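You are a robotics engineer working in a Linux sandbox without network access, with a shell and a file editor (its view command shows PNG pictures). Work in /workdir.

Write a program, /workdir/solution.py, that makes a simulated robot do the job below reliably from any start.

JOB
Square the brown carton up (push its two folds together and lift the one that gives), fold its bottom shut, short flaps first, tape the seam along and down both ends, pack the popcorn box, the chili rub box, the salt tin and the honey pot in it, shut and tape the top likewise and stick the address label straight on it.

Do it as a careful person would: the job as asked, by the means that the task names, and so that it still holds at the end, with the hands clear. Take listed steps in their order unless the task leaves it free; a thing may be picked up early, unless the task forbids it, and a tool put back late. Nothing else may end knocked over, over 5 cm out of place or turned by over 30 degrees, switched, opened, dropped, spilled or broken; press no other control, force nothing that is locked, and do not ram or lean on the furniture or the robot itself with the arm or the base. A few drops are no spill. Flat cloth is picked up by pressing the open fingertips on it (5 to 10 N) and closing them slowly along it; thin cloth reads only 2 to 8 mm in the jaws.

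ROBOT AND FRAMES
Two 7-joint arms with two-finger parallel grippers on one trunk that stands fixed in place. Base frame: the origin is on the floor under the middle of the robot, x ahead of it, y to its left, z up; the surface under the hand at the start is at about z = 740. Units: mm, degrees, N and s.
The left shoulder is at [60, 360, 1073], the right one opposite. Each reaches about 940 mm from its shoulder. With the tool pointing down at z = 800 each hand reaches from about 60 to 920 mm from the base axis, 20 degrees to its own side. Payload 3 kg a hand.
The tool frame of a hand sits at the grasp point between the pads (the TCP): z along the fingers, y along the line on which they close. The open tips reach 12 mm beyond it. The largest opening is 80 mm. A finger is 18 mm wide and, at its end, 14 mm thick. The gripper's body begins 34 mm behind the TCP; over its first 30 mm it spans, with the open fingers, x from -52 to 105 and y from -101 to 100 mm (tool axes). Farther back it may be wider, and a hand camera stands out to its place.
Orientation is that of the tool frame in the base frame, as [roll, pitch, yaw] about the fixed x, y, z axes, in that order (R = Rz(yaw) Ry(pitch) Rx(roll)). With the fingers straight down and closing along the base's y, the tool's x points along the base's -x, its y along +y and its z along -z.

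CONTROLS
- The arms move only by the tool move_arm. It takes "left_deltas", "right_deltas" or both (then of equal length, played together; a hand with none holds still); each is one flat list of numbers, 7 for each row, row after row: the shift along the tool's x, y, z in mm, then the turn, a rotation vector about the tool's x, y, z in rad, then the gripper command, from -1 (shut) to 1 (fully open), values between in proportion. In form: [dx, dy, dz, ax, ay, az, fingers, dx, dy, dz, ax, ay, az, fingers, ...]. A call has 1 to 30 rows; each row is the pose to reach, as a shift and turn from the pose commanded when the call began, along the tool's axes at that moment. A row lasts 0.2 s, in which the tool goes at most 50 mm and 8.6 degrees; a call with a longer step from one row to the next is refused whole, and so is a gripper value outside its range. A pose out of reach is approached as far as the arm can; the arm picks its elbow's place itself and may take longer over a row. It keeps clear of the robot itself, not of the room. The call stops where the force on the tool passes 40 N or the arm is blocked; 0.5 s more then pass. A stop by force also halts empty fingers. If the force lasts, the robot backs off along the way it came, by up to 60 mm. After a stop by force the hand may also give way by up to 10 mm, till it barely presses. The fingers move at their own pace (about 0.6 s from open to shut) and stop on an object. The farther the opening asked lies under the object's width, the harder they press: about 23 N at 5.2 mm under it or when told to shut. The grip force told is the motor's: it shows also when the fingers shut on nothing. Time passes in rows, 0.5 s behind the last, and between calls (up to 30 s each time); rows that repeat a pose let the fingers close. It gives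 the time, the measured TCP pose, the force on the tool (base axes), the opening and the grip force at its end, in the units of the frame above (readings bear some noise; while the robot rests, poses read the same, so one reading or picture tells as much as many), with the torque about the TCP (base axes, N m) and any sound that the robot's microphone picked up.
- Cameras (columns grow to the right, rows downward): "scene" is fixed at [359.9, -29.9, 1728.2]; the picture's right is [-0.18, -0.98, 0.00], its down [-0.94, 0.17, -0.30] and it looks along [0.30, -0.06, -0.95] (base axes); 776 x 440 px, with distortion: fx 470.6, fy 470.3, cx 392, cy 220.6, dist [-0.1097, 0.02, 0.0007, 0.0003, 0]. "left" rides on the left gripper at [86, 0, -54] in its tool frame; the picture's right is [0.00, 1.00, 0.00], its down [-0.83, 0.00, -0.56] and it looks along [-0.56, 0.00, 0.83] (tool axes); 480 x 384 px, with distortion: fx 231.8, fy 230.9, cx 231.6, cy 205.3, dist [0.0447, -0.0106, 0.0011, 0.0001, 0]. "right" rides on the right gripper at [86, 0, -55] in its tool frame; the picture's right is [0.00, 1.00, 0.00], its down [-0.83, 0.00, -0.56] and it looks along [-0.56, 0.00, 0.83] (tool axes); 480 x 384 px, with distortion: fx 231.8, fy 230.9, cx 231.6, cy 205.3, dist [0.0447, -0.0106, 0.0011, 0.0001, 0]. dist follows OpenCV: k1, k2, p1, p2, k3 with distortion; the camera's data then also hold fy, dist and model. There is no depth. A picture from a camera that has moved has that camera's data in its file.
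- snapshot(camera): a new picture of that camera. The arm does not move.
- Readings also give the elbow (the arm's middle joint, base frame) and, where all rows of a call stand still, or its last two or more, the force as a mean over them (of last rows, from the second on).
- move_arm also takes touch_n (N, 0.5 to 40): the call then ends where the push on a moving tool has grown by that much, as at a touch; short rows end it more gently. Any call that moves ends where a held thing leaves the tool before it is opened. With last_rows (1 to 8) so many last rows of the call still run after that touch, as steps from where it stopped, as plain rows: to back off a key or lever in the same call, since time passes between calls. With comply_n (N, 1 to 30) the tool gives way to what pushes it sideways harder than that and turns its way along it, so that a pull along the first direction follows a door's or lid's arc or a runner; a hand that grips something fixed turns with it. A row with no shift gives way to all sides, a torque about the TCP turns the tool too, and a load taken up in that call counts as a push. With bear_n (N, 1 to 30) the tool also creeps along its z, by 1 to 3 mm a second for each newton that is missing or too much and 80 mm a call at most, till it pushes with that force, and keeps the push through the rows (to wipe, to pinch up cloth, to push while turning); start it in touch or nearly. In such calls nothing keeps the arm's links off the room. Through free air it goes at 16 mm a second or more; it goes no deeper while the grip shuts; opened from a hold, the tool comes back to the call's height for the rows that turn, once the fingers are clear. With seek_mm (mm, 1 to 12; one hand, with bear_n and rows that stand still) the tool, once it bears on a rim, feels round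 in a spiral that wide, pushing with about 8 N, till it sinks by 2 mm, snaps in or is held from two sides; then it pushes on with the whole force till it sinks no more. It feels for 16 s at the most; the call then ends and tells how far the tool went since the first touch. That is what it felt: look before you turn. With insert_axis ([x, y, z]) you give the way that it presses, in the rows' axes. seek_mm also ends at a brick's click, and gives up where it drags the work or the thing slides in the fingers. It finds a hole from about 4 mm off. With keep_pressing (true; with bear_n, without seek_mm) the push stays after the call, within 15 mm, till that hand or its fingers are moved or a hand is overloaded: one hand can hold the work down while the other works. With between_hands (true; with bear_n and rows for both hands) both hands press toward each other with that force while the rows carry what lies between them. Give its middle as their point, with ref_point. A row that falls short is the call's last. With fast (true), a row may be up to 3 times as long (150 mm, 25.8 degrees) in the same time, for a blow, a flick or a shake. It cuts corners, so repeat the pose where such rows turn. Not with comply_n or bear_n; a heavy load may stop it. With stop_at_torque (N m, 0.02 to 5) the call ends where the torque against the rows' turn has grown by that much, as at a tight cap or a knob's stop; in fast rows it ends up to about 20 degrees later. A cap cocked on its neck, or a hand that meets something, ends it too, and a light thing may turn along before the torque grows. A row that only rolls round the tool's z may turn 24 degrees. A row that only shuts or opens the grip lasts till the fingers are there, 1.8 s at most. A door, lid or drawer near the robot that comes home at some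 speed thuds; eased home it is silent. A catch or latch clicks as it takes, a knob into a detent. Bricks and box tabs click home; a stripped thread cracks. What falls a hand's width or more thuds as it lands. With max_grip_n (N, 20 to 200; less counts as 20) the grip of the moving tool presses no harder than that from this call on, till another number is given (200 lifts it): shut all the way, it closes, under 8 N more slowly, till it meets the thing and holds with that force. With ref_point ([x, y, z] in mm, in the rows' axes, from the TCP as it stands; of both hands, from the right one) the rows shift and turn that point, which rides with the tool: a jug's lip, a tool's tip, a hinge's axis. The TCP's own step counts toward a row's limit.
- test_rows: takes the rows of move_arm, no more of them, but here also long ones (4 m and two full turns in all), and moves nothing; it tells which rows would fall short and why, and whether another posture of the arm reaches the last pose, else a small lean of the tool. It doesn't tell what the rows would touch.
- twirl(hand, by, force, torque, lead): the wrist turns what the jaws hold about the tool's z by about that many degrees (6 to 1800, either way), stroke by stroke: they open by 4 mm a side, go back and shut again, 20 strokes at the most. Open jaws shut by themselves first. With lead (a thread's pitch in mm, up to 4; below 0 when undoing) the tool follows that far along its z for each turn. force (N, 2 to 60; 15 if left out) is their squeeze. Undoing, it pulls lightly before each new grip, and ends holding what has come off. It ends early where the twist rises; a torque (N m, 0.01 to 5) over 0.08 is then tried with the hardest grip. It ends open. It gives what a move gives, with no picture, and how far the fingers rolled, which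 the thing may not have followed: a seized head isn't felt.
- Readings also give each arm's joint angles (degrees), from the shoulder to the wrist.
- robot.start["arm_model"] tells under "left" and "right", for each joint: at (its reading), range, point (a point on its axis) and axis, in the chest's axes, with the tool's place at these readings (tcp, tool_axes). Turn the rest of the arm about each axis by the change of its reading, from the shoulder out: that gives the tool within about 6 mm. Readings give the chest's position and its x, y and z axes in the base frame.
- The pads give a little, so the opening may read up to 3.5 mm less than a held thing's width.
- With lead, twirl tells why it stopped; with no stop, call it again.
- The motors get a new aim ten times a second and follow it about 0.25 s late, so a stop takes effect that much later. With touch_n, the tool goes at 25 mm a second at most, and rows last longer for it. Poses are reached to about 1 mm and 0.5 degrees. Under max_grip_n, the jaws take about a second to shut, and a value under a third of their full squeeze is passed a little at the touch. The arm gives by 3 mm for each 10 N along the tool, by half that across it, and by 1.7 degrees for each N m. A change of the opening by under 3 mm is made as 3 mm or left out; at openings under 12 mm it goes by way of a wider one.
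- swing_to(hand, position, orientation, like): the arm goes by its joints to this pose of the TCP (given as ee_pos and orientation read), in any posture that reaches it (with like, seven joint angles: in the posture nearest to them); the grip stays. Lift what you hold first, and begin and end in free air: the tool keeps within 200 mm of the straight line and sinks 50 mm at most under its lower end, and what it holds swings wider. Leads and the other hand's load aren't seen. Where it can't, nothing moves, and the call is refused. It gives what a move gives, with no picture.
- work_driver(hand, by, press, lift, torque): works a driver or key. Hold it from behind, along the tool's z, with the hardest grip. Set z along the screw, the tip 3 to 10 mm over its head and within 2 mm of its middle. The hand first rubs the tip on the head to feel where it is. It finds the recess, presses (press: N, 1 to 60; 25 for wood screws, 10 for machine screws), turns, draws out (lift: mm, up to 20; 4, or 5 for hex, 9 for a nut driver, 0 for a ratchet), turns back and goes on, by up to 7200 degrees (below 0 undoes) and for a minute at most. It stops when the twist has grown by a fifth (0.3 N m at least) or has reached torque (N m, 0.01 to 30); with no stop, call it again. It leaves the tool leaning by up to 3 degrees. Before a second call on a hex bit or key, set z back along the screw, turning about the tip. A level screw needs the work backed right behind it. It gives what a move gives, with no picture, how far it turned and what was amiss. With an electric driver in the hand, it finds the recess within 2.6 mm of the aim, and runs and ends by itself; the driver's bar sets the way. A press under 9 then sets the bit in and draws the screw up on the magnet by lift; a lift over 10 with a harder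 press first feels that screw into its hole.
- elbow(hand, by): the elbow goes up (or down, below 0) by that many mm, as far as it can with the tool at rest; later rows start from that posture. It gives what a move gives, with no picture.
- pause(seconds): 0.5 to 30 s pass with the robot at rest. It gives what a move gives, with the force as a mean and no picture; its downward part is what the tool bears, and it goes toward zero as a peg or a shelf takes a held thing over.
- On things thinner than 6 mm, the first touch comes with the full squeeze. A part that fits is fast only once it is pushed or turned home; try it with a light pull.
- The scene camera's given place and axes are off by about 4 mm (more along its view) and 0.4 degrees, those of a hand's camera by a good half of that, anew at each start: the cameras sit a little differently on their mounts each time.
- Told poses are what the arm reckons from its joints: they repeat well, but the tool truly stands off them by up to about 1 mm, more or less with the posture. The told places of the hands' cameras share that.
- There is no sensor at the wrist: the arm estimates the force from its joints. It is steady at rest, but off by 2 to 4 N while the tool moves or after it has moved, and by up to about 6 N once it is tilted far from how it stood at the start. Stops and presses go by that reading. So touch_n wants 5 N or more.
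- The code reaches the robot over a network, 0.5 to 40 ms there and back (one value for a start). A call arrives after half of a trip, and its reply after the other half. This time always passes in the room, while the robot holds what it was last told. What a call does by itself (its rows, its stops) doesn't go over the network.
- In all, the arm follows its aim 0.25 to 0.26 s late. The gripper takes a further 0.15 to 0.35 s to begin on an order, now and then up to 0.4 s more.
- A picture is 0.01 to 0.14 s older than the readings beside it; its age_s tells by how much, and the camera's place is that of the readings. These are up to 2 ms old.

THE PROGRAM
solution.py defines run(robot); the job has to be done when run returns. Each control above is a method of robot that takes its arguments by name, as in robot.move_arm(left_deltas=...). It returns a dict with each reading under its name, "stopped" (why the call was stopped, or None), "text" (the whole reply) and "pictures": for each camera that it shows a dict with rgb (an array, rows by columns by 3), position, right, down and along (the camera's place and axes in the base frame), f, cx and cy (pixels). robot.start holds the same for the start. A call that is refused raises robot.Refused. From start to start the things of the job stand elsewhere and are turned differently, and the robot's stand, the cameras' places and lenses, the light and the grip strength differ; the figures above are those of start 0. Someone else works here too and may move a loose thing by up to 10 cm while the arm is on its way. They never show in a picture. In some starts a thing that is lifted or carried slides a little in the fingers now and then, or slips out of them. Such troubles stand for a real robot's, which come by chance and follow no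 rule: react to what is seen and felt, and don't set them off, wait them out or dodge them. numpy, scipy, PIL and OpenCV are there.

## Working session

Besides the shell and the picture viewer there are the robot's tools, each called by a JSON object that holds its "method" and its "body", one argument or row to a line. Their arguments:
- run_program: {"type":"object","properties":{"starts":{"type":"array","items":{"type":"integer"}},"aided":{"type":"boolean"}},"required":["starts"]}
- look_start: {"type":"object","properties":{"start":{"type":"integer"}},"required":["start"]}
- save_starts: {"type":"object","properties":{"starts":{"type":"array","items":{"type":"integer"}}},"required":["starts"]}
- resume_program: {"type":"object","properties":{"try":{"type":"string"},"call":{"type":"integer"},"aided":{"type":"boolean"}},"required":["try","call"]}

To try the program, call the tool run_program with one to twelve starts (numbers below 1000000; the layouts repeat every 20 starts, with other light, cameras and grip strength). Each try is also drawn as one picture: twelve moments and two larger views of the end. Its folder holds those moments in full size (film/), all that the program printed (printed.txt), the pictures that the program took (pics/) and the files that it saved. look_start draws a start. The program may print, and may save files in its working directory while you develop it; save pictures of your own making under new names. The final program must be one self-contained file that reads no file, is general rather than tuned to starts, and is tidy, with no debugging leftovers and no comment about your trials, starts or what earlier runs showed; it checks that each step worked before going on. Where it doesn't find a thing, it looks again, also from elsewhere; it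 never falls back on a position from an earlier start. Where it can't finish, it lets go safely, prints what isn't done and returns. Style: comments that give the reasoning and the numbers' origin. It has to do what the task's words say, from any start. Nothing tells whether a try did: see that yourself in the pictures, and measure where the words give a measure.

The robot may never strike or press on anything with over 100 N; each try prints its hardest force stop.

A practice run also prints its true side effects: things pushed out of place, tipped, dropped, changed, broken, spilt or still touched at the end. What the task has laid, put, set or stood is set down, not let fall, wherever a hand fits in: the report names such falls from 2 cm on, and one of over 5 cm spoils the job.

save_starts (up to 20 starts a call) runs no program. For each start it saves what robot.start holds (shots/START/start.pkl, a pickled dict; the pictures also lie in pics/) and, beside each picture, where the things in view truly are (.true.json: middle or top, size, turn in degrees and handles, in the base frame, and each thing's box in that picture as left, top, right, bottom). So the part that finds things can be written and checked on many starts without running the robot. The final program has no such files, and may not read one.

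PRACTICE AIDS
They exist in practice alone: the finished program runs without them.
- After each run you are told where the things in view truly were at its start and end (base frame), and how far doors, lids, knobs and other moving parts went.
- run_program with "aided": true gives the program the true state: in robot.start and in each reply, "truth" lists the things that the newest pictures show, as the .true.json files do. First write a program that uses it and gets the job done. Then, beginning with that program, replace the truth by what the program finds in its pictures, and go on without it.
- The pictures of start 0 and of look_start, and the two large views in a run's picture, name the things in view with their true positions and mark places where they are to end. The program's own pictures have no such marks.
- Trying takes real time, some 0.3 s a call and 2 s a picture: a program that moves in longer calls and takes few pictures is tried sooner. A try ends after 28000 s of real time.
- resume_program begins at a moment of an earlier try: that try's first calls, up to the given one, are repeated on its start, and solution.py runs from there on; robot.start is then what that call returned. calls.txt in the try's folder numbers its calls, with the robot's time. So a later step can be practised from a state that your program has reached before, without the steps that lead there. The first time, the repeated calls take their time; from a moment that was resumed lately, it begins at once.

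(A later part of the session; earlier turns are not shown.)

{"method": "run_program", "body": {
  "starts": [41,43,44,46,47,48,50,51,52,53],
  "aided": true
}}

```text
start 41: the program ran to its end; ended at 122 s after 85 calls; force stops 0; side effects: none; picture: runs/063_start41/film.png
truly, at the start (base frame, mm): brown carton middle [680.0, -177.0, 742.0], turned -110.0 degrees; popcorn box middle [706.0, 23.0, 771.0], turned -94.0 degrees; brown carton inside top [636.0, -161.0, 818.0], turned -110.0 degrees; chili rub box middle [714.0, 129.0, 768.0], turned -94.0 degrees; salt tin middle [802.0, 19.0, 772.0], turned -94.0 degrees; honey pot middle [809.0, 119.0, 775.0], turned -94.0 degrees; address label middle [532.0, 60.0, 815.0], turned -76.0 degrees; brown carton back bottom flap middle [543.0, -287.0, 751.0], turned to 0.0 degrees (shut 90.0, open 0.0); brown carton back wall middle [628.0, -318.0, 751.0], turned to 178.0 degrees (shut 90.0, open 0.0); label feeder middle [557.0, 66.0, 777.0], turned -76.0 degrees; brown carton right bottom flap middle [534.0, -321.0, 744.0], turned to -0.0 degrees (shut 90.0, open 0.0); brown carton right wall middle [616.0, -351.0, 744.0], turned to 2.0 degrees (shut 90.0, open 0.0); brown carton back top flap middle [714.0, -349.0, 751.0], turned to 0.0 degrees (shut 90.0, open 0.0); brown carton front bottom flap middle [594.0, -146.0, 742.0], turned to 0.0 degrees (shut 90.0, open 0.0); brown carton right top flap middle [699.0, -381.0, 744.0], turned to -0.0 degrees (shut 90.0, open 0.0); brown carton left bottom flap middle [610.0, -114.0, 748.0], turned to 0.0 degrees (shut 90.0, open 0.0)
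truly, at the end (base frame, mm): brown carton middle [680.0, -177.0, 742.0], turned -110.0 degrees; popcorn box middle [706.0, 24.0, 771.0], turned -94.0 degrees; brown carton inside top [636.0, -161.0, 818.0], turned -110.0 degrees; chili rub box middle [714.0, 130.0, 768.0], turned -94.0 degrees; salt tin middle [803.0, 19.0, 772.0], turned -96.0 degrees; honey pot middle [783.0, 134.0, 775.0], turned -104.0 degrees; address label middle [532.0, 60.0, 815.0], turned -76.0 degrees; gift board middle [758.0, 73.0, 746.0], turned -94.0 degrees; red tape gun middle [634.0, -617.0, 769.0], turned 17.0 degrees; label feeder middle [557.0, 66.0, 777.0], turned -76.0 degrees; brown carton left wall middle [692.0, -144.0, 748.0], turned to 2.0 degrees (shut 90.0, open 0.0); brown carton left bottom flap middle [610.0, -114.0, 748.0], turned to 0.0 degrees (shut 90.0, open 0.0); brown carton left top flap middle [774.0, -174.0, 748.0], turned to 0.0 degrees (shut 90.0, open 0.0); napkin middle [883.0, 410.0, 762.0], its own corners [[882.0, 304.0, 741.0], [823.0, 372.0, 741.0], [949.0, 489.0, 741.0], [907.0, 415.0, 782.0]], 23% lying open
truly, parts that move: brown carton back bottom flap turns from 90 (shut) to 0 (open) degrees: 0 at the start, 0 to 0 on the way, 0 at the end; brown carton back wall turns from 90 (shut) to 0 (open) degrees: 178 at the start, 178 to 178 on the way, 178 at the end; brown carton right bottom flap turns from 90 (shut) to 0 (open) degrees: -0 at the start, -0 to -0 on the way, -0 at the end; brown carton right wall turns from 90 (shut) to 0 (open) degrees: 2 at the start, 2 to 2 on the way, 2 at the end; brown carton back top flap turns from 90 (shut) to 0 (open) degrees: 0 at the start, 0 to 0 on the way, 0 at the end; brown carton front bottom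 flap turns from 90 (shut) to 0 (open) degrees: 0 at the start, 0 to 0 on the way, 0 at the end; brown carton right top flap turns from 90 (shut) to 0 (open) degrees: -0 at the start, -0 to -0 on the way, -0 at the end; brown carton left bottom flap turns from 90 (shut) to 0 (open) degrees: 0 at the start, 0 to 0 on the way, 0 at the end

start 43: the program ran to its end; ended at 124 s after 79 calls; force stops 0; side effects: none; picture: runs/063_start43/film.png
truly, at the start (base frame, mm): brown carton middle [612.0, -211.0, 742.0], turned -81.0 degrees; popcorn box middle [699.0, 35.0, 771.0], turned -89.0 degrees; brown carton inside top [565.0, -218.0, 818.0], turned -81.0 degrees; chili rub box middle [698.0, 141.0, 768.0], turned -89.0 degrees; salt tin middle [795.0, 39.0, 772.0], turned -89.0 degrees; honey pot middle [794.0, 139.0, 775.0], turned -89.0 degrees; address label middle [520.0, 43.0, 815.0], turned -74.0 degrees; label feeder middle [545.0, 50.0, 777.0], turned -74.0 degrees; brown carton back bottom flap middle [546.0, -373.0, 751.0], turned to 0.0 degrees (shut 90.0, open 0.0); brown carton front bottom flap middle [522.0, -226.0, 742.0], turned to 0.0 degrees (shut 90.0, open 0.0); brown carton left bottom flap middle [520.0, -190.0, 748.0], turned to 0.0 degrees (shut 90.0, open 0.0); brown carton back wall middle [636.0, -358.0, 751.0], turned to 178.0 degrees (shut 90.0, open 0.0); brown carton left wall middle [606.0, -176.0, 748.0], turned to 2.0 degrees (shut 90.0, open 0.0); gift board middle [747.0, 88.0, 746.0], turned -89.0 degrees; brown carton left top flap middle [692.0, -162.0, 748.0], turned to 0.0 degrees (shut 90.0, open 0.0); brown carton back top flap middle [726.0, -343.0, 751.0], turned to 0.0 degrees (shut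 90.0, open 0.0)
truly, at the end (base frame, mm): brown carton middle [612.0, -211.0, 742.0], turned -81.0 degrees; popcorn box middle [728.0, 24.0, 771.0], turned -86.0 degrees; brown carton inside top [565.0, -218.0, 818.0], turned -81.0 degrees; chili rub box middle [698.0, 141.0, 768.0], turned -89.0 degrees; salt tin middle [795.0, 39.0, 772.0], turned -89.0 degrees; honey pot middle [794.0, 139.0, 775.0], turned -89.0 degrees; address label middle [520.0, 43.0, 815.0], turned -74.0 degrees; gift board middle [747.0, 88.0, 746.0], turned -89.0 degrees; label feeder middle [545.0, 50.0, 777.0], turned -74.0 degrees; napkin middle [883.0, 410.0, 762.0], its own corners [[882.0, 304.0, 741.0], [823.0, 372.0, 741.0], [949.0, 489.0, 741.0], [907.0, 415.0, 782.0]], 23% lying open; red tape gun middle [658.0, -569.0, 769.0], turned -20.0 degrees; brown carton left top flap middle [692.0, -162.0, 748.0], turned to 0.0 degrees (shut 90.0, open 0.0); brown carton front top flap middle [702.0, -196.0, 742.0], turned to 0.0 degrees (shut 90.0, open 0.0); brown carton right bottom flap middle [556.0, -407.0, 744.0], turned to -0.0 degrees (shut 90.0, open 0.0); brown carton right wall middle [642.0, -393.0, 744.0], turned to 2.0 degrees (shut 90.0, open 0.0); brown carton left wall middle [606.0, -176.0, 748.0], turned to 2.0 degrees (shut 90.0, open 0.0)
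truly, parts that move: brown carton back bottom flap turns from 90 (shut) to 0 (open) degrees: 0 at the start, 0 to 0 on the way, 0 at the end; brown carton front bottom flap turns from 90 (shut) to 0 (open) degrees: 0 at the start, 0 to 0 on the way, 0 at the end; brown carton left bottom flap turns from 90 (shut) to 0 (open) degrees: 0 at the start, 0 to 0 on the way, 0 at the end; brown carton back wall turns from 90 (shut) to 0 (open) degrees: 178 at the start, 178 to 178 on the way, 178 at the end; brown carton left wall turns from 90 (shut) to 0 (open) degrees: 2 at the start, 2 to 2 on the way, 2 at the end; brown carton left top flap turns from 90 (shut) to 0 (open) degrees: 0 at the start, 0 to 0 on the way, 0 at the end; brown carton back top flap turns from 90 (shut) to 0 (open) degrees: 0 at the start, 0 to 0 on the way, 0 at the end; brown carton front top flap turns from 90 (shut) to 0 (open) degrees: 0 at the start, 0 to 0 on the way, 0 at the end

start 44: the program ran to its end; ended at 126 s after 81 calls; force stops 0; side effects: none; picture: runs/063_start44/film.png
truly, at the start (base frame, mm): brown carton middle [614.0, -172.0, 742.0], turned -104.0 degrees; popcorn box middle [706.0, 43.0, 771.0], turned -97.0 degrees; brown carton inside top [568.0, -160.0, 818.0], turned -104.0 degrees; chili rub box middle [718.0, 148.0, 768.0], turned -97.0 degrees; salt tin middle [801.0, 34.0, 772.0], turned -97.0 degrees; honey pot middle [813.0, 134.0, 775.0], turned -97.0 degrees; address label middle [523.0, 71.0, 815.0], turned -88.0 degrees; label feeder middle [548.0, 71.0, 777.0], turned -88.0 degrees; brown carton back bottom flap middle [488.0, -294.0, 751.0], turned to 0.0 degrees (shut 90.0, open 0.0); brown carton front bottom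 flap middle [525.0, -149.0, 742.0], turned to 0.0 degrees (shut 90.0, open 0.0); brown carton left bottom flap middle [538.0, -116.0, 748.0], turned to 0.0 degrees (shut 90.0, open 0.0); brown carton back wall middle [576.0, -317.0, 751.0], turned to 178.0 degrees (shut 90.0, open 0.0); brown carton right bottom flap middle [483.0, -329.0, 744.0], turned to -0.0 degrees (shut 90.0, open 0.0); brown carton left wall middle [622.0, -138.0, 748.0], turned to 2.0 degrees (shut 90.0, open 0.0); brown carton right wall middle [568.0, -351.0, 744.0], turned to 2.0 degrees (shut 90.0, open 0.0); gift board middle [760.0, 90.0, 746.0], turned -97.0 degrees
truly, at the end (base frame, mm): brown carton middle [614.0, -172.0, 742.0], turned -104.0 degrees; popcorn box middle [706.0, 43.0, 771.0], turned -97.0 degrees; brown carton inside top [568.0, -160.0, 818.0], turned -104.0 degrees; chili rub box middle [718.0, 146.0, 768.0], turned -97.0 degrees; salt tin middle [801.0, 34.0, 772.0], turned -97.0 degrees; honey pot middle [814.0, 132.0, 775.0], turned -97.0 degrees; address label middle [523.0, 71.0, 815.0], turned -88.0 degrees; gift board middle [760.0, 90.0, 746.0], turned -97.0 degrees; label feeder middle [548.0, 71.0, 777.0], turned -88.0 degrees; red tape gun middle [663.0, -537.0, 769.0], turned -16.0 degrees; napkin middle [883.0, 410.0, 762.0], its own corners [[882.0, 304.0, 741.0], [823.0, 372.0, 741.0], [950.0, 489.0, 741.0], [907.0, 415.0, 782.0]], 23% lying open; brown carton left top flap middle [707.0, -159.0, 748.0], turned to 0.0 degrees (shut 90.0, open 0.0); brown carton left wall middle [622.0, -138.0, 748.0], turned to 2.0 degrees (shut 90.0, open 0.0); brown carton right top flap middle [652.0, -373.0, 744.0], turned to -0.0 degrees (shut 90.0, open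 0.0); brown carton right wall middle [568.0, -351.0, 744.0], turned to 2.0 degrees (shut 90.0, open 0.0); brown carton front top flap middle [702.0, -194.0, 742.0], turned to 0.0 degrees (shut 90.0, open 0.0)
truly, parts that move: brown carton back bottom flap turns from 90 (shut) to 0 (open) degrees: 0 at the start, 0 to 0 on the way, 0 at the end; brown carton front bottom flap turns from 90 (shut) to 0 (open) degrees: 0 at the start, 0 to 0 on the way, 0 at the end; brown carton left bottom flap turns from 90 (shut) to 0 (open) degrees: 0 at the start, 0 to 0 on the way, 0 at the end; brown carton back wall turns from 90 (shut) to 0 (open) degrees: 178 at the start, 178 to 178 on the way, 178 at the end; brown carton right bottom flap turns from 90 (shut) to 0 (open) degrees: -0 at the start, -0 to -0 on the way, -0 at the end; brown carton left wall turns from 90 (shut) to 0 (open) degrees: 2 at the start, 2 to 2 on the way, 2 at the end; brown carton right wall turns from 90 (shut) to 0 (open) degrees: 2 at the start, 2 to 2 on the way, 2 at the end; brown carton right top flap turns from 90 (shut) to 0 (open) degrees: -0 at the start, -0 to -0 on the way, -0 at the end

start 46: the program ran to its end; ended at 125 s after 84 calls; force stops 0; side effects: none; picture: runs/063_start46/film.png
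truly, at the start (base frame, mm): brown carton middle [645.0, -200.0, 742.0], turned -74.0 degrees; popcorn box middle [686.0, 33.0, 771.0], turned -101.0 degrees; brown carton inside top [600.0, -213.0, 818.0], turned -74.0 degrees; chili rub box middle [706.0, 137.0, 768.0], turned -101.0 degrees; salt tin middle [781.0, 18.0, 772.0], turned -101.0 degrees; honey pot middle [800.0, 116.0, 775.0], turned -101.0 degrees; address label middle [513.0, 78.0, 815.0], turned -90.0 degrees; label feeder middle [539.0, 78.0, 777.0], turned -90.0 degrees; brown carton back bottom flap middle [598.0, -369.0, 751.0], turned to 0.0 degrees (shut 90.0, open 0.0); brown carton back wall middle [686.0, -344.0, 751.0], turned to 178.0 degrees (shut 90.0, open 0.0); brown carton front bottom flap middle [557.0, -225.0, 742.0], turned to 0.0 degrees (shut 90.0, open 0.0); brown carton left bottom flap middle [551.0, -190.0, 748.0], turned to 0.0 degrees (shut 90.0, open 0.0); brown carton left wall middle [636.0, -166.0, 748.0], turned to 2.0 degrees (shut 90.0, open 0.0); gift board middle [743.0, 76.0, 746.0], turned -101.0 degrees; brown carton back top flap middle [774.0, -319.0, 751.0], turned to 0.0 degrees (shut 90.0, open 0.0); brown carton front top flap middle [733.0, -175.0, 742.0], turned to 0.0 degrees (shut 90.0, open 0.0)
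truly, at the end (base frame, mm): brown carton middle [645.0, -200.0, 742.0], turned -74.0 degrees; popcorn box middle [687.0, 34.0, 771.0], turned -101.0 degrees; brown carton inside top [600.0, -213.0, 818.0], turned -74.0 degrees; chili rub box middle [707.0, 140.0, 768.0], turned -100.0 degrees; salt tin middle [782.0, 17.0, 772.0], turned -107.0 degrees; honey pot middle [788.0, 111.0, 775.0], turned -96.0 degrees; address label middle [513.0, 78.0, 815.0], turned -90.0 degrees; gift board middle [743.0, 76.0, 746.0], turned -101.0 degrees; red tape gun middle [651.0, -591.0, 769.0], turned 5.0 degrees; label feeder middle [539.0, 78.0, 777.0], turned -90.0 degrees; brown carton right bottom flap middle [612.0, -402.0, 744.0], turned to -0.0 degrees (shut 90.0, open 0.0); brown carton back bottom flap middle [598.0, -369.0, 751.0], turned to 0.0 degrees (shut 90.0, open 0.0); brown carton right wall middle [696.0, -378.0, 744.0], turned to 2.0 degrees (shut 90.0, open 0.0); brown carton back wall middle [686.0, -344.0, 751.0], turned to 178.0 degrees (shut 90.0, open 0.0); brown carton left top flap middle [720.0, -142.0, 748.0], turned to 0.0 degrees (shut 90.0, open 0.0); napkin middle [883.0, 410.0, 762.0], its own corners [[882.0, 304.0, 741.0], [823.0, 372.0, 741.0], [949.0, 489.0, 741.0], [907.0, 415.0, 782.0]], 23% lying open
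truly, parts that move: brown carton back bottom flap turns from 90 (shut) to 0 (open) degrees: 0 at the start, 0 to 0 on the way, 0 at the end; brown carton back wall turns from 90 (shut) to 0 (open) degrees: 178 at the start, 178 to 178 on the way, 178 at the end; brown carton front bottom flap turns from 90 (shut) to 0 (open) degrees: 0 at the start, 0 to 0 on the way, 0 at the end; brown carton left bottom flap turns from 90 (shut) to 0 (open) degrees: 0 at the start, 0 to 0 on the way, 0 at the end; brown carton left wall turns from 90 (shut) to 0 (open) degrees: 2 at the start, 2 to 2 on the way, 2 at the end; brown carton back top flap turns from 90 (shut) to 0 (open) degrees: 0 at the start, 0 to 0 on the way, 0 at the end; brown carton front top flap turns from 90 (shut) to 0 (open) degrees: 0 at the start, 0 to 0 on the way, 0 at the end; brown carton left top flap turns from 90 (shut) to 0 (open) degrees: 0 at the start, 0 to 0 on the way, 0 at the end

start 47: the program ran to its end; ended at 108 s after 81 calls; force stops 0; side effects: gift rub was dropped, not set down; picture: runs/063_start47/film.png
truly, at the start (base frame, mm): brown carton middle [670.0, -190.0, 742.0], turned -100.0 degrees; popcorn box middle [705.0, 12.0, 771.0], turned -95.0 degrees; brown carton inside top [624.0, -182.0, 818.0], turned -100.0 degrees; chili rub box middle [714.0, 118.0, 768.0], turned -95.0 degrees; salt tin middle [801.0, 6.0, 772.0], turned -95.0 degrees; honey pot middle [810.0, 106.0, 775.0], turned -95.0 degrees; address label middle [537.0, 69.0, 815.0], turned -103.0 degrees; brown carton back bottom flap middle [554.0, -322.0, 751.0], turned to 0.0 degrees (shut 90.0, open 0.0); label feeder middle [562.0, 63.0, 777.0], turned -103.0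 degrees; brown carton front bottom flap middle [580.0, -175.0, 742.0], turned to 0.0 degrees (shut 90.0, open 0.0); brown carton left bottom flap middle [590.0, -141.0, 748.0], turned to 0.0 degrees (shut 90.0, open 0.0); brown carton right bottom flap middle [552.0, -358.0, 744.0], turned to -0.0 degrees (shut 90.0, open 0.0); brown carton back wall middle [644.0, -338.0, 751.0], turned to 178.0 degrees (shut 90.0, open 0.0); brown carton left wall middle [676.0, -156.0, 748.0], turned to 2.0 degrees (shut 90.0, open 0.0); brown carton right wall middle [638.0, -373.0, 744.0], turned to 2.0 degrees (shut 90.0, open 0.0); brown carton back top flap middle [734.0, -354.0, 751.0], turned to 0.0 degrees (shut 90.0, open 0.0)
truly, at the end (base frame, mm): brown carton middle [670.0, -190.0, 742.0], turned -100.0 degrees; popcorn box middle [705.0, 12.0, 771.0], turned -95.0 degrees; brown carton inside top [624.0, -182.0, 818.0], turned -100.0 degrees; chili rub box middle [713.0, 134.0, 768.0], turned -93.0 degrees; salt tin middle [800.0, 6.0, 772.0], turned -95.0 degrees; honey pot middle [810.0, 106.0, 775.0], turned -95.0 degrees; address label middle [537.0, 69.0, 815.0], turned -103.0 degrees; gift board middle [757.0, 60.0, 746.0], turned -95.0 degrees; label feeder middle [562.0, 63.0, 777.0], turned -103.0 degrees; brown carton left top flap middle [762.0, -171.0, 748.0], turned to 0.0 degrees (shut 90.0, open 0.0); brown carton left wall middle [676.0, -156.0, 748.0], turned to 2.0 degrees (shut 90.0, open 0.0); napkin middle [883.0, 410.0, 762.0], its own corners [[882.0, 304.0, 741.0], [823.0, 372.0, 741.0], [950.0, 489.0, 741.0], [907.0, 415.0, 782.0]], 23% lying open; brown carton front top flap middle [760.0, -206.0, 742.0], turned to 0.0 degrees (shut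 90.0, open 0.0); brown carton left bottom flap middle [590.0, -141.0, 748.0], turned to 0.0 degrees (shut 90.0, open 0.0); red tape gun middle [653.0, -573.0, 769.0], turned -4.0 degrees; brown carton front bottom flap middle [580.0, -175.0, 742.0], turned to 0.0 degrees (shut 90.0, open 0.0)
truly, parts that move: brown carton back bottom flap turns from 90 (shut) to 0 (open) degrees: 0 at the start, 0 to 0 on the way, 0 at the end; brown carton front bottom flap turns from 90 (shut) to 0 (open) degrees: 0 at the start, 0 to 0 on the way, 0 at the end; brown carton left bottom flap turns from 90 (shut) to 0 (open) degrees: 0 at the start, 0 to 0 on the way, 0 at the end; brown carton right bottom flap turns from 90 (shut) to 0 (open) degrees: -0 at the start, -0 to -0 on the way, -0 at the end; brown carton back wall turns from 90 (shut) to 0 (open) degrees: 178 at the start, 178 to 178 on the way, 178 at the end; brown carton left wall turns from 90 (shut) to 0 (open) degrees: 2 at the start, 2 to 2 on the way, 2 at the end; brown carton right wall turns from 90 (shut) to 0 (open) degrees: 2 at the start, 2 to 2 on the way, 2 at the end; brown carton back top flap turns from 90 (shut) to 0 (open) degrees: 0 at the start, 0 to 0 on the way, 0 at the end

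start 48: the program ran to its end; ended at 130 s after 85 calls; force stops 0; side effects: none; picture: runs/063_start48/film.png
truly, at the start (base frame, mm): brown carton middle [569.0, -193.0, 742.0], turned -75.0 degrees; popcorn box middle [695.0, 52.0, 771.0], turned -89.0 degrees; brown carton inside top [524.0, -205.0, 818.0], turned -75.0 degrees; chili rub box middle [694.0, 158.0, 768.0], turned -89.0 degrees; salt tin middle [791.0, 56.0, 772.0], turned -89.0 degrees; honey pot middle [790.0, 156.0, 775.0], turned -89.0 degrees; address label middle [526.0, 79.0, 815.0], turned -107.0 degrees; brown carton back bottom flap middle [521.0, -362.0, 751.0], turned to 0.0 degrees (shut 90.0, open 0.0); brown carton back wall middle [609.0, -337.0, 751.0], turned to 178.0 degrees (shut 90.0, open 0.0); brown carton right bottom flap middle [534.0, -394.0, 744.0], turned to -0.0 degrees (shut 90.0, open 0.0); brown carton right wall middle [619.0, -371.0, 744.0], turned to 2.0 degrees (shut 90.0, open 0.0); label feeder middle [551.0, 71.0, 777.0], turned -107.0 degrees; brown carton back top flap middle [697.0, -313.0, 751.0], turned to 0.0 degrees (shut 90.0, open 0.0); brown carton right top flap middle [703.0, -348.0, 744.0], turned to -0.0 degrees (shut 90.0, open 0.0); brown carton front bottom flap middle [481.0, -217.0, 742.0], turned to 0.0 degrees (shut 90.0, open 0.0); gift board middle [743.0, 105.0, 746.0], turned -89.0 degrees
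truly, at the end (base frame, mm): brown carton middle [569.0, -193.0, 742.0], turned -75.0 degrees; popcorn box middle [696.0, 51.0, 771.0], turned -89.0 degrees; brown carton inside top [524.0, -205.0, 818.0], turned -75.0 degrees; chili rub box middle [694.0, 157.0, 768.0], turned -89.0 degrees; salt tin middle [791.0, 57.0, 772.0], turned -89.0 degrees; honey pot middle [790.0, 155.0, 775.0], turned -87.0 degrees; address label middle [526.0, 79.0, 815.0], turned -107.0 degrees; gift board middle [743.0, 105.0, 746.0], turned -89.0 degrees; label feeder middle [551.0, 71.0, 777.0], turned -107.0 degrees; red tape gun middle [651.0, -576.0, 769.0], turned -6.0 degrees; napkin middle [883.0, 410.0, 762.0], its own corners [[882.0, 304.0, 741.0], [823.0, 372.0, 741.0], [949.0, 489.0, 741.0], [907.0, 415.0, 782.0]], 23% lying open; brown carton right bottom flap middle [534.0, -394.0, 744.0], turned to -0.0 degrees (shut 90.0, open 0.0); brown carton left top flap middle [644.0, -136.0, 748.0], turned to 0.0 degrees (shut 90.0, open 0.0); brown carton right wall middle [619.0, -371.0, 744.0], turned to 2.0 degrees (shut 90.0, open 0.0); brown carton back bottom flap middle [521.0, -362.0, 751.0], turned to 0.0 degrees (shut 90.0, open 0.0); brown carton back wall middle [609.0, -337.0, 751.0], turned to 178.0 degrees (shut 90.0, open 0.0)
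truly, parts that move: brown carton back bottom flap turns from 90 (shut) to 0 (open) degrees: 0 at the start, 0 to 0 on the way, 0 at the end; brown carton back wall turns from 90 (shut) to 0 (open) degrees: 178 at the start, 178 to 178 on the way, 178 at the end; brown carton right bottom flap turns from 90 (shut) to 0 (open) degrees: -0 at the start, -0 to -0 on the way, -0 at the end; brown carton right wall turns from 90 (shut) to 0 (open) degrees: 2 at the start, 2 to 2 on the way, 2 at the end; brown carton back top flap turns from 90 (shut) to 0 (open) degrees: 0 at the start, 0 to 0 on the way, 0 at the end; brown carton right top flap turns from 90 (shut) to 0 (open) degrees: -0 at the start, -0 to -0 on the way, -0 at the end; brown carton front bottom flap turns from 90 (shut) to 0 (open) degrees: 0 at the start, 0 to 0 on the way, 0 at the end; brown carton left top flap turns from 90 (shut) to 0 (open) degrees: 0 at the start, 0 to 0 on the way, 0 at the end

start 50: the program ran to its end; ended at 121 s after 79 calls; force stops 0; side effects: none; picture: runs/063_start50/film.png
truly, at the start (base frame, mm): brown carton middle [650.0, -186.0, 742.0], turned -121.0 degrees; popcorn box middle [709.0, 43.0, 771.0], turned -104.0 degrees; brown carton inside top [610.0, -162.0, 818.0], turned -121.0 degrees; chili rub box middle [733.0, 146.0, 768.0], turned -104.0 degrees; salt tin middle [803.0, 23.0, 772.0], turned -104.0 degrees; honey pot middle [826.0, 120.0, 775.0], turned -104.0 degrees; address label middle [534.0, 68.0, 815.0], turned -107.0 degrees; label feeder middle [559.0, 60.0, 777.0], turned -107.0 degrees; brown carton back wall middle [573.0, -314.0, 751.0], turned to 178.0 degrees (shut 90.0, open 0.0); brown carton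 back bottom flap middle [495.0, -267.0, 751.0], turned to 0.0 degrees (shut 90.0, open 0.0); brown carton right wall middle [555.0, -345.0, 744.0], turned to 2.0 degrees (shut 90.0, open 0.0); brown carton right bottom flap middle [480.0, -299.0, 744.0], turned to -0.0 degrees (shut 90.0, open 0.0); brown carton front bottom flap middle [572.0, -139.0, 742.0], turned to 0.0 degrees (shut 90.0, open 0.0); brown carton left wall middle [668.0, -156.0, 748.0], turned to 2.0 degrees (shut 90.0, open 0.0); brown carton left bottom flap middle [593.0, -111.0, 748.0], turned to 0.0 degrees (shut 90.0, open 0.0); brown carton back top flap middle [651.0, -361.0, 751.0], turned to 0.0 degrees (shut 90.0, open 0.0)
truly, at the end (base frame, mm): brown carton middle [650.0, -186.0, 742.0], turned -121.0 degrees; popcorn box middle [709.0, 44.0, 771.0], turned -104.0 degrees; brown carton inside top [610.0, -162.0, 818.0], turned -121.0 degrees; chili rub box middle [733.0, 145.0, 768.0], turned -104.0 degrees; salt tin middle [803.0, 24.0, 772.0], turned -103.0 degrees; honey pot middle [825.0, 121.0, 775.0], turned -95.0 degrees; address label middle [534.0, 68.0, 815.0], turned -107.0 degrees; gift board middle [768.0, 83.0, 746.0], turned -104.0 degrees; label feeder middle [559.0, 60.0, 777.0], turned -107.0 degrees; napkin middle [883.0, 410.0, 762.0], its own corners [[882.0, 304.0, 741.0], [823.0, 372.0, 741.0], [949.0, 489.0, 741.0], [907.0, 415.0, 782.0]], 23% lying open; red tape gun middle [649.0, -581.0, 769.0], turned 12.0 degrees; brown carton left wall middle [668.0, -156.0, 748.0], turned to 2.0 degrees (shut 90.0, open 0.0); brown carton left bottom flap middle [593.0, -111.0, 748.0], turned to 0.0 degrees (shut 90.0, open 0.0); brown carton left top flap middle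 [743.0, -201.0, 748.0], turned to 0.0 degrees (shut 90.0, open 0.0); brown carton front bottom flap middle [572.0, -139.0, 742.0], turned to 0.0 degrees (shut 90.0, open 0.0); brown carton right top flap middle [630.0, -389.0, 744.0], turned to -0.0 degrees (shut 90.0, open 0.0)
truly, parts that move: brown carton back wall turns from 90 (shut) to 0 (open) degrees: 178 at the start, 178 to 178 on the way, 178 at the end; brown carton back bottom flap turns from 90 (shut) to 0 (open) degrees: 0 at the start, 0 to 0 on the way, 0 at the end; brown carton right wall turns from 90 (shut) to 0 (open) degrees: 2 at the start, 2 to 2 on the way, 2 at the end; brown carton right bottom flap turns from 90 (shut) to 0 (open) degrees: -0 at the start, -0 to -0 on the way, -0 at the end; brown carton front bottom flap turns from 90 (shut) to 0 (open) degrees: 0 at the start, 0 to 0 on the way, 0 at the end; brown carton left wall turns from 90 (shut) to 0 (open) degrees: 2 at the start, 2 to 2 on the way, 2 at the end; brown carton left bottom flap turns from 90 (shut) to 0 (open) degrees: 0 at the start, 0 to 0 on the way, 0 at the end; brown carton back top flap turns from 90 (shut) to 0 (open) degrees: 0 at the start, 0 to 0 on the way, 0 at the end

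start 51: the program ran to its end; ended at 125 s after 81 calls; force stops 0; side effects: none; picture: runs/063_start51/film.png
truly, at the start (base frame, mm): brown carton middle [634.0, -165.0, 742.0], turned -80.0 degrees; popcorn box middle [698.0, 51.0, 771.0], turned -99.0 degrees; brown carton inside top [587.0, -173.0, 818.0], turned -80.0 degrees; chili rub box middle [715.0, 155.0, 768.0], turned -99.0 degrees; salt tin middle [793.0, 38.0, 772.0], turned -99.0 degrees; honey pot middle [809.0, 137.0, 775.0], turned -99.0 degrees; address label middle [511.0, 47.0, 815.0], turned -93.0 degrees; brown carton left bottom flap middle [542.0, -146.0, 748.0], turned to 0.0 degrees (shut 90.0, open 0.0); brown carton front bottom flap middle [544.0, -181.0, 742.0], turned to 0.0 degrees (shut 90.0, open 0.0); brown carton back bottom flap middle [569.0, -329.0, 751.0], turned to 0.0 degrees (shut 90.0, open 0.0); brown carton left wall middle [628.0, -131.0, 748.0], turned to 2.0 degrees (shut 90.0, open 0.0); brown carton back wall middle [659.0, -313.0, 751.0], turned to 178.0 degrees (shut 90.0, open 0.0); label feeder middle [537.0, 45.0, 777.0], turned -93.0 degrees; brown carton left top flap middle [714.0, -116.0, 748.0], turned to 0.0 degrees (shut 90.0, open 0.0); brown carton front top flap middle [724.0, -150.0, 742.0], turned to 0.0 degrees (shut 90.0, open 0.0); gift board middle [754.0, 95.0, 746.0], turned -99.0 degrees
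truly, at the end (base frame, mm): brown carton middle [634.0, -165.0, 742.0], turned -80.0 degrees; popcorn box middle [698.0, 52.0, 771.0], turned -100.0 degrees; brown carton inside top [587.0, -173.0, 818.0], turned -80.0 degrees; chili rub box middle [715.0, 155.0, 768.0], turned -100.0 degrees; salt tin middle [793.0, 38.0, 772.0], turned -100.0 degrees; honey pot middle [809.0, 136.0, 775.0], turned -100.0 degrees; address label middle [511.0, 47.0, 815.0], turned -93.0 degrees; gift board middle [754.0, 95.0, 746.0], turned -99.0 degrees; red tape gun middle [652.0, -592.0, 769.0], turned -3.0 degrees; brown carton left top flap middle [714.0, -116.0, 748.0], turned to 0.0 degrees (shut 90.0, open 0.0); label feeder middle [537.0, 45.0, 777.0], turned -93.0 degrees; napkin middle [883.0, 410.0, 762.0], its own corners [[882.0, 304.0, 741.0], [823.0, 372.0, 741.0], [949.0, 489.0, 741.0], [907.0, 415.0, 782.0]], 23% lying open; brown carton front top flap middle [724.0, -150.0, 742.0], turned to 0.0 degrees (shut 90.0, open 0.0); brown carton left wall middle [628.0, -131.0, 748.0], turned to 2.0 degrees (shut 90.0, open 0.0); brown carton right bottom flap middle [579.0, -363.0, 744.0], turned to -0.0 degrees (shut 90.0, open 0.0); brown carton right wall middle [665.0, -348.0, 744.0], turned to 2.0 degrees (shut 90.0, open 0.0)
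truly, parts that move: brown carton left bottom flap turns from 90 (shut) to 0 (open) degrees: 0 at the start, 0 to 0 on the way, 0 at the end; brown carton front bottom flap turns from 90 (shut) to 0 (open) degrees: 0 at the start, 0 to 0 on the way, 0 at the end; brown carton back bottom flap turns from 90 (shut) to 0 (open) degrees: 0 at the start, 0 to 0 on the way, 0 at the end; brown carton left wall turns from 90 (shut) to 0 (open) degrees: 2 at the start, 2 to 2 on the way, 2 at the end; brown carton back wall turns from 90 (shut) to 0 (open) degrees: 178 at the start, 178 to 178 on the way, 178 at the end; brown carton left top flap turns from 90 (shut) to 0 (open) degrees: 0 at the start, 0 to 0 on the way, 0 at the end; brown carton front top flap turns from 90 (shut) to 0 (open) degrees: 0 at the start, 0 to 0 on the way, 0 at the end; brown carton back top flap turns from 90 (shut) to 0 (open) degrees: 0 at the start, 0 to 0 on the way, 0 at the end

start 52: the program ran to its end; ended at 128 s after 81 calls; force stops 0; side effects: none; picture: runs/063_start52/film.png
truly, at the start (base frame, mm): brown carton middle [590.0, -186.0, 742.0], turned -61.0 degrees; popcorn box middle [712.0, 45.0, 771.0], turned -99.0 degrees; brown carton inside top [548.0, -209.0, 818.0], turned -61.0 degrees; chili rub box middle [728.0, 149.0, 768.0], turned -99.0 degrees; salt tin middle [807.0, 33.0, 772.0], turned -99.0 degrees; honey pot middle [823.0, 131.0, 775.0], turned -99.0 degrees; address label middle [531.0, 34.0, 815.0], turned -97.0 degrees; brown carton back bottom flap middle [582.0, -361.0, 751.0], turned to 0.0 degrees (shut 90.0, open 0.0); brown carton back wall middle [662.0, -317.0, 751.0], turned to 178.0 degrees (shut 90.0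, open 0.0); brown carton front bottom flap middle [510.0, -230.0, 742.0], turned to 0.0 degrees (shut 90.0, open 0.0); brown carton left bottom flap middle [496.0, -197.0, 748.0], turned to 0.0 degrees (shut 90.0, open 0.0); brown carton left wall middle [573.0, -155.0, 748.0], turned to 2.0 degrees (shut 90.0, open 0.0); brown carton right bottom flap middle [603.0, -390.0, 744.0], turned to -0.0 degrees (shut 90.0, open 0.0); brown carton right wall middle [679.0, -348.0, 744.0], turned to 2.0 degrees (shut 90.0, open 0.0); brown carton back top flap middle [742.0, -273.0, 751.0], turned to 0.0 degrees (shut 90.0, open 0.0); brown carton front top flap middle [670.0, -141.0, 742.0], turned to 0.0 degrees (shut 90.0, open 0.0)
truly, at the end (base frame, mm): brown carton middle [590.0, -186.0, 742.0], turned -61.0 degrees; popcorn box middle [713.0, 45.0, 771.0], turned -99.0 degrees; brown carton inside top [548.0, -209.0, 818.0], turned -61.0 degrees; chili rub box middle [729.0, 150.0, 768.0], turned -99.0 degrees; salt tin middle [807.0, 34.0, 772.0], turned -99.0 degrees; honey pot middle [823.0, 132.0, 775.0], turned -99.0 degrees; address label middle [531.0, 34.0, 815.0], turned -97.0 degrees; gift board middle [767.0, 90.0, 746.0], turned -99.0 degrees; red tape gun middle [654.0, -588.0, 769.0], turned -10.0 degrees; label feeder middle [557.0, 31.0, 777.0], turned -97.0 degrees; napkin middle [883.0, 410.0, 762.0], its own corners [[882.0, 304.0, 741.0], [823.0, 372.0, 741.0], [949.0, 489.0, 741.0], [907.0, 415.0, 782.0]], 23% lying open; brown carton left top flap middle [649.0, -113.0, 748.0], turned to 0.0 degrees (shut 90.0, open 0.0); brown carton front top flap middle [670.0, -141.0, 742.0], turned to 0.0 degrees (shut 90.0, open 0.0); brown carton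 right bottom flap middle [603.0, -390.0, 744.0], turned to -0.0 degrees (shut 90.0, open 0.0); brown carton back bottom flap middle [582.0, -361.0, 751.0], turned to 0.0 degrees (shut 90.0, open 0.0); brown carton right wall middle [679.0, -348.0, 744.0], turned to 2.0 degrees (shut 90.0, open 0.0)
truly, parts that move: brown carton back bottom flap turns from 90 (shut) to 0 (open) degrees: 0 at the start, 0 to 0 on the way, 0 at the end; brown carton back wall turns from 90 (shut) to 0 (open) degrees: 178 at the start, 178 to 178 on the way, 178 at the end; brown carton front bottom flap turns from 90 (shut) to 0 (open) degrees: 0 at the start, 0 to 0 on the way, 0 at the end; brown carton left bottom flap turns from 90 (shut) to 0 (open) degrees: 0 at the start, 0 to 0 on the way, 0 at the end; brown carton left wall turns from 90 (shut) to 0 (open) degrees: 2 at the start, 2 to 2 on the way, 2 at the end; brown carton right bottom flap turns from 90 (shut) to 0 (open) degrees: -0 at the start, -0 to -0 on the way, -0 at the end; brown carton right wall turns from 90 (shut) to 0 (open) degrees: 2 at the start, 2 to 2 on the way, 2 at the end; brown carton back top flap turns from 90 (shut) to 0 (open) degrees: 0 at the start, 0 to 0 on the way, 0 at the end

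start 53: the program ran to its end; ended at 128 s after 83 calls; force stops 0; side effects: none; picture: runs/063_start53/film.png
truly, at the start (base frame, mm): brown carton middle [678.0, -187.0, 742.0], turned -100.0 degrees; popcorn box middle [698.0, 26.0, 771.0], turned -93.0 degrees; brown carton inside top [632.0, -179.0, 818.0], turned -100.0 degrees; chili rub box middle [703.0, 132.0, 768.0], turned -93.0 degrees; salt tin middle [794.0, 24.0, 772.0], turned -93.0 degrees; honey pot middle [799.0, 124.0, 775.0], turned -93.0 degrees; address label middle [525.0, 61.0, 815.0], turned -112.0 degrees; brown carton back bottom flap middle [562.0, -318.0, 751.0], turned to 0.0 degrees (shut 90.0, open 0.0); brown carton back wall middle [652.0, -335.0, 751.0], turned to 178.0 degrees (shut 90.0, open 0.0); brown carton right bottom flap middle [559.0, -354.0, 744.0], turned to -0.0 degrees (shut 90.0, open 0.0); brown carton right wall middle [645.0, -369.0, 744.0], turned to 2.0 degrees (shut 90.0, open 0.0); brown carton back top flap middle [741.0, -351.0, 751.0], turned to 0.0 degrees (shut 90.0, open 0.0); brown carton right top flap middle [731.0, -385.0, 744.0], turned to -0.0 degrees (shut 90.0, open 0.0); brown carton front bottom flap middle [588.0, -171.0, 742.0], turned to 0.0 degrees (shut 90.0, open 0.0); brown carton left bottom flap middle [598.0, -137.0, 748.0], turned to 0.0 degrees (shut 90.0, open 0.0); brown carton left wall middle [684.0, -153.0, 748.0], turned to 2.0 degrees (shut 90.0, open 0.0)
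truly, at the end (base frame, mm): brown carton middle [678.0, -187.0, 742.0], turned -100.0 degrees; popcorn box middle [698.0, 27.0, 771.0], turned -93.0 degrees; brown carton inside top [632.0, -179.0, 818.0], turned -100.0 degrees; chili rub box middle [703.0, 132.0, 768.0], turned -93.0 degrees; salt tin middle [794.0, 25.0, 772.0], turned -93.0 degrees; honey pot middle [799.0, 125.0, 775.0], turned -93.0 degrees; address label middle [525.0, 61.0, 815.0], turned -112.0 degrees; gift board middle [749.0, 77.0, 746.0], turned -93.0 degrees; label feeder middle [549.0, 51.0, 777.0], turned -112.0 degrees; red tape gun middle [660.0, -581.0, 769.0], turned 11.0 degrees; napkin middle [883.0, 410.0, 762.0], its own corners [[882.0, 304.0, 741.0], [823.0, 372.0, 741.0], [949.0, 489.0, 741.0], [907.0, 415.0, 782.0]], 23% lying open; brown carton left top flap middle [770.0, -168.0, 748.0], turned to 0.0 degrees (shut 90.0, open 0.0); brown carton left wall middle [684.0, -153.0, 748.0], turned to 2.0 degrees (shut 90.0, open 0.0); brown carton left bottom flap middle [598.0, -137.0, 748.0], turned to 0.0 degrees (shut 90.0, open 0.0); brown carton right wall middle [645.0, -369.0, 744.0], turned to 2.0 degrees (shut 90.0, open 0.0); brown carton front top flap middle [768.0, -203.0, 742.0], turned to 0.0 degrees (shut 90.0, open 0.0)
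truly, parts that move: brown carton back bottom flap turns from 90 (shut) to 0 (open) degrees: 0 at the start, 0 to 0 on the way, 0 at the end; brown carton back wall turns from 90 (shut) to 0 (open) degrees: 178 at the start, 178 to 178 on the way, 178 at the end; brown carton right bottom flap turns from 90 (shut) to 0 (open) degrees: -0 at the start, -0 to -0 on the way, -0 at the end; brown carton right wall turns from 90 (shut) to 0 (open) degrees: 2 at the start, 2 to 2 on the way, 2 at the end; brown carton back top flap turns from 90 (shut) to 0 (open) degrees: 0 at the start, 0 to 0 on the way, 0 at the end; brown carton right top flap turns from 90 (shut) to 0 (open) degrees: -0 at the start, -0 to -0 on the way, -0 at the end; brown carton front bottom flap turns from 90 (shut) to 0 (open) degrees: 0 at the start, 0 to 0 on the way, 0 at the end; brown carton left bottom flap turns from 90 (shut) to 0 (open) degrees: 0 at the start, 0 to 0 on the way, 0 at the end
```

```bash
cd /workdir; for d in runs/063_*; do echo == $d; grep -v '^      q\|mount\|real' $d/log.txt | awk '/TROUBLE|LET GO|STOP|None|still False|after|scene|  up |back|hang|EXC|LIMIT|CLEAR/' | cut -c1-210 | sed 's/([^()]*\[[^]]*\]//' ; done | sed "s/('//; s/', \[.*\], / /" | grep -v 'back .* w \|hang ' ; echo; grep -h 'back \|hang ' runs/063_*/log.txt | sed "s/('//; s/', \[.*\], / /" | awk '{printf "%s | ", $0; if (NR%5==0) print ""}' | sed 's/  */ /g; s/back //g; s/popcorn box//g; s/chili rub box//g; s/salt tin//g; s/honey pot//g; s/hang red tape gun//'
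```

```text
== runs/063_start41
   [17] lay_gun:579 STOP stopped in row 13 (right hand): the held thing left the tool; the commanded pose is now the measured one ['stopped in row 13 (right hand): the held thing left the tool; the commanded po
TROUBLE red tape gun the move was stopped: stopped in row 13 (right hand): the held thing left the tool; the commanded pose is now the measured one | pose (617.1,-617.8,867.4) w 0.0 []
      after red tape gun w 0.0 (-16.2,-3.4,98.5) 17.0, 0)
     scene {'name': 'red tape gun', 'centre': [634.0, -617.0, 769.0], 'size': [307.0, 125.0, 58.0], 'yaw': 17.0, 'tilt': 0, 'foot_top_z': [740.0, 798.0], 'handles': [[550.0, -660.0, 769.0]]}
LET GO Troublethe move was stopped: stopped in row 13 (right hand): the held thing left the tool; the commanded pose is now the measured one')
      up red tape gun w 29.9 (-15.8,-3.5,310.6) 17.0, 0)
   [77] take_good:889 STOP stopped in row 7 (left hand): the held thing left the tool; the commanded pose is now the measured one ['stopped in row 7 (left hand): the held thing left the tool; the commanded pose
TROUBLE honey pot the move was stopped: stopped in row 7 (left hand): the held thing left the tool; the commanded pose is now the measured one | pose (775.9,119,963.8) w 0.0 []
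      after honey pot w 0.0 (-33.8,-15.5,185.6) -104.0, 0)
     scene {'name': 'honey pot', 'centre': [783.0, 134.0, 775.0], 'size': [49.0, 49.0, 46.0], 'yaw': -104.0, 'tilt': 0, 'foot_top_z': [752.0, 798.0]}
LET GO Troublethe move was stopped: stopped in row 7 (left hand): the held thing left the tool; the commanded pose is now the measured one')
      up honey pot w 29.9 (-50.1,-15.7,301.7) -104.0, 0)
== runs/063_start43
   [27] take_good:886 STOP stopped in row 6 (left hand): the force on the tool changed by as much as was asked; the commanded pose now lies on the row's line, as far along as the tool got []
TROUBLE popcorn box something is under the fingers at the popcorn box | pose (693.6,35.7,800.5) w 80.0 []
      after popcorn box w 80.0 (28,12.5,36.1) -86.0, 0)
     scene {'name': 'popcorn box', 'centre': [728.0, 24.0, 771.0], 'size': [72.0, 50.0, 38.0], 'yaw': -86.0, 'tilt': 0, 'foot_top_z': [752.0, 790.0]}
LET GO Troublesomething is under the fingers at the popcorn box')
      up popcorn box w 80.0 (-21,12.6,310.9) -86.0, 0)
== runs/063_start44
== runs/063_start46
[38] d10 good chili rub box None ERR ((706,137),-11) s0.72 p0.67
   [77] take_good:889 STOP stopped in row 4 (left hand): the held thing left the tool; the commanded pose is now the measured one ['stopped in row 4 (left hand): the held thing left the tool; the commanded pose
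TROUBLE honey pot the move was stopped: stopped in row 4 (left hand): the held thing left the tool; the commanded pose is now the measured one | pose (778.8,117.1,901.9) w 0.0 []
      after honey pot w 0.0 (-17,4.2,126.1) -96.0, 0)
     scene {'name': 'honey pot', 'centre': [788.0, 111.0, 775.0], 'size': [49.0, 49.0, 46.0], 'yaw': -96.0, 'tilt': 0, 'foot_top_z': [752.0, 798.0]}
LET GO Troublethe move was stopped: stopped in row 4 (left hand): the held thing left the tool; the commanded pose is now the measured one')
      up honey pot w 30.1 (-46.1,3.7,301.9) -96.0, 0)
== runs/063_start47
   [13] gun:1086 STOP stopped in row 4 (right hand): the held thing left the tool; the commanded pose is now the measured one ['stopped in row 4 (right hand): the held thing left the tool; the commanded pose is
TROUBLE red tape gun the move was stopped: stopped in row 4 (right hand): the held thing left the tool; the commanded pose is now the measured one | pose (615.6,-577.5,866.2) w 0.0 []
      after red tape gun w 0.0 (-36.4,8.6,97.4) -4.0, 0)
     scene {'name': 'red tape gun', 'centre': [653.0, -573.0, 769.0], 'size': [307.0, 125.0, 58.0], 'yaw': -4.0, 'tilt': 0, 'foot_top_z': [740.0, 798.0], 'handles': [[558.0, -583.0, 769.0]]}
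LET GO Troublethe move was stopped: stopped in row 4 (right hand): the held thing left the tool; the commanded pose is now the measured one')
      up red tape gun w 30.0 (-36.7,8.6,310.5) -4.0, 0)
   [43] take_good:889 STOP stopped in row 8 (left hand): the held thing left the tool; the commanded pose is now the measured one ['heard: thud', 'stopped in row 8 (left hand): the held thing left the tool; the
TROUBLE chili rub box the move was stopped: stopped in row 8 (left hand): the held thing left the tool; the commanded pose is now the measured one | pose (691,115.3,989.8) w 51.9 ['thud']
      after chili rub box w 0.0 (-49.9,-21.9,217) -93.0, 180)
     scene {'name': 'chili rub box', 'centre': [713.0, 134.0, 768.0], 'size': [72.0, 46.0, 32.0], 'yaw': -93.0, 'tilt': 180, 'foot_top_z': [752.0, 784.0]}
LET GO Troublethe move was stopped: stopped in row 8 (left hand): the held thing left the tool; the commanded pose is now the measured one')
      up chili rub box w 30.0 (-65.9,-21.3,305.9) -93.0, 180)
== runs/063_start48
[23] d6 good popcorn box None ERR ((695,52),1) s0.70 p0.67
[40] d11 good chili rub box None ERR ((694,158),1) s0.74 p0.56
== runs/063_start50
   [42] take_good:886 STOP stopped in row 5 (left hand): the force on the tool changed by as much as was asked; the commanded pose now lies on the row's line, as far along as the tool got []
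TROUBLE chili rub box something is under the fingers at the chili rub box | pose (750.9,149.3,798) w 79.9 []
      after chili rub box w 79.9 (-23.7,8.1,24) -104.0, 0)
     scene {'name': 'chili rub box', 'centre': [733.0, 145.0, 768.0], 'size': [72.0, 46.0, 32.0], 'yaw': -104.0, 'tilt': 0, 'foot_top_z': [752.0, 784.0]}
LET GO Troublesomething is under the fingers at the chili rub box')
      up chili rub box w 79.9 (-99.8,8.1,294.8) -104.0, 0)
== runs/063_start51
== runs/063_start52
== runs/063_start53

  w 21.9 (-40,16.6,-0.1) 71.0, 90) |  w 71.8 (2.6,-0.8,15.9) -94.0, 0) |  w 71.8 (-19,-0.2,6.3) -94.0, 0) |  w 52.2 (-5.3,-0.4,15.3) -94.0, 0) | hang red tape gun w 21.9 (-40.7,17.3,0.1) 57.0, 90) | 
  w 71.7 (-20,0.1,4.9) -89.0, 0) |  w 51.9 (-5.2,0.2,14.7) -89.0, 0) |  w 47.9 (-6.1,0.6,18.5) -89.0, 0) |  w 21.9 (-39.7,16.6,0.8) 59.0, 90) |  w 71.7 (3.9,-1.2,16.3) -97.0, 0) | 
  w 71.7 (-18.4,-0.3,7) -97.0, 0) |  w 52.2 (-5.1,-0.2,16) -97.0, 0) |  w 48.0 (-4,-0.3,19.2) -97.0, 0) |  w 22.0 (-40.3,17,0.7) -50.0, 90) |  w 71.8 (5,-0.7,16.5) -101.0, 0) | 
  w 71.4 (-18,0.3,7.6) -101.0, 0) |  w 51.4 (-4,0.5,19) -107.0, 2) |  w 71.8 (3.2,-0.4,16.3) -95.0, 0) |  w 52.3 (-6.6,-0.3,14.6) -95.0, 0) |  w 48.1 (-5.7,-0.3,17.7) -95.0, 0) | 
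  w 22.0 (-41.4,17.5,1.2) 93.0, 91) |  w 71.6 (5.6,1,16.8) -89.0, 0) |  w 71.6 (-17.8,1.3,7.3) -89.0, 0) |  w 51.9 (-5,0.7,15.7) -89.0, 0) |  w 47.8 (-4,0.9,20.4) -87.0, 1) | 
  w 21.8 (-40.8,17.1,0.4) 69.0, 90) |  w 71.7 (4.4,0.5,16.6) -104.0, 0) |  w 52.0 (-4.4,-0.2,14.6) -103.0, 0) |  w 47.6 (-7.7,1.5,23.9) -96.0, 3) | hang red tape gun w 21.8 (-39.8,17.5,1.2) 85.0, 91) | 
  w 71.6 (4.4,-1.2,16.7) -100.0, 0) |  w 71.6 (-18.4,-0.9,6.9) -100.0, 0) |  w 52.1 (-5,-1.3,15) -100.0, 0) |  w 48.2 (-4.8,-0.4,18.6) -100.0, 0) |  w 22.0 (-40.4,17.1,0.6) 33.0, 90) | 
  w 71.6 (5.8,0.1,17.1) -99.0, 0) |  w 71.6 (-17.2,0.1,7.9) -99.0, 0) |  w 52.0 (-5.2,0.9,15.8) -99.0, 0) |  w 48.1 (-3.9,1.1,18.7) -99.0, 0) |  w 21.8 (-41.3,16.9,-0.6) 27.0, 90) | 
  w 71.7 (5.6,-0.3,16.7) -94.0, 0) |  w 71.4 (-17,0.3,7.4) -93.0, 0) |  w 51.7 (-3,0,16.2) -93.0, 0) |  w 47.9 (-3.1,-0.6,19.7) -93.0, 0) | 
```

```bash
cd /workdir && grep -h real runs/063_*/log.txt | tr '\n' ' '; nproc; uptime; ls -l --time-style=full-iso runs/063_*/log.txt | awk '{print $7,$9}'; grep -A14 TROUBLE runs/063_start47/log.txt | cut -c1-250 | sed -n 16,40p; cat runs/063_start47/calls.txt | sed -n 10,15p | cut -c1-200; cat runs/063_start47/calls.txt | sed -n 40,46p | cut -c1-200
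```

```text
real 237 cpu 9 real 239 cpu 8 real 229 cpu 8 real 255 cpu 10 real 217 cpu 8 real 269 cpu 11 real 219 cpu 8 real 231 cpu 8 real 267 cpu 9 real 248 cpu 9 2
 14:15:02 up  6:16,  0 users,  load average: 0.20, 0.45, 0.27
14:13:26.310837348 runs/063_start41/log.txt
14:13:29.877396373 runs/063_start43/log.txt
14:13:56.518022534 runs/063_start44/log.txt
14:13:07.324074577 runs/063_start46/log.txt
14:12:29.865393842 runs/063_start47/log.txt
14:13:22.549396064 runs/063_start48/log.txt
14:13:44.853397005 runs/063_start50/log.txt
14:13:18.265395883 runs/063_start51/log.txt
14:13:21.709396029 runs/063_start52/log.txt
14:13:36.581396656 runs/063_start53/log.txt
--
TROUBLE chili rub box the move was stopped: stopped in row 8 (left hand): the held thing left the tool; the commanded pose is now the measured one | pose (691,115.3,989.8) w 51.9 ['thud']
time: 60.9
left_ee_pos: [691.0, 115.3, 989.8]
left_orientation: [179.8, -18.1, -5.8]
left_force: [-1.9, -1.6, 0.3]
left_ft_torque: [0.14, -0.07, 0.07]
left_width: 51.9
left_finger_force: 0.1
left_joint angles: [5.0, 20.5, 17.8, 109.8, -19.0, 34.3, -150.9]
left_elbow: [240.9, 319.1, 1341.0]
right_ee_pos: [615.1, -577.2, 1080.0]
right_orientation: [179.9, 0.0, 173.0]
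right_force: [-0.3, 1.2, 0.4]
right_ft_torque: [-0.22, -0.1, 0.01]
right_width: 30.0
10 14.6 s move_arm
11 17.3 s move_arm
12 19.7 s move_arm
13 20.9 s move_arm
14 22.4 s pause
15 22.5 s snapshot
40 54.9 s move_arm
41 56.6 s move_arm
42 56.7 s snapshot
43 58.7 s move_arm
44 60.9 s move_arm
45 62.5 s pause
46 62.5 s snapshot
```

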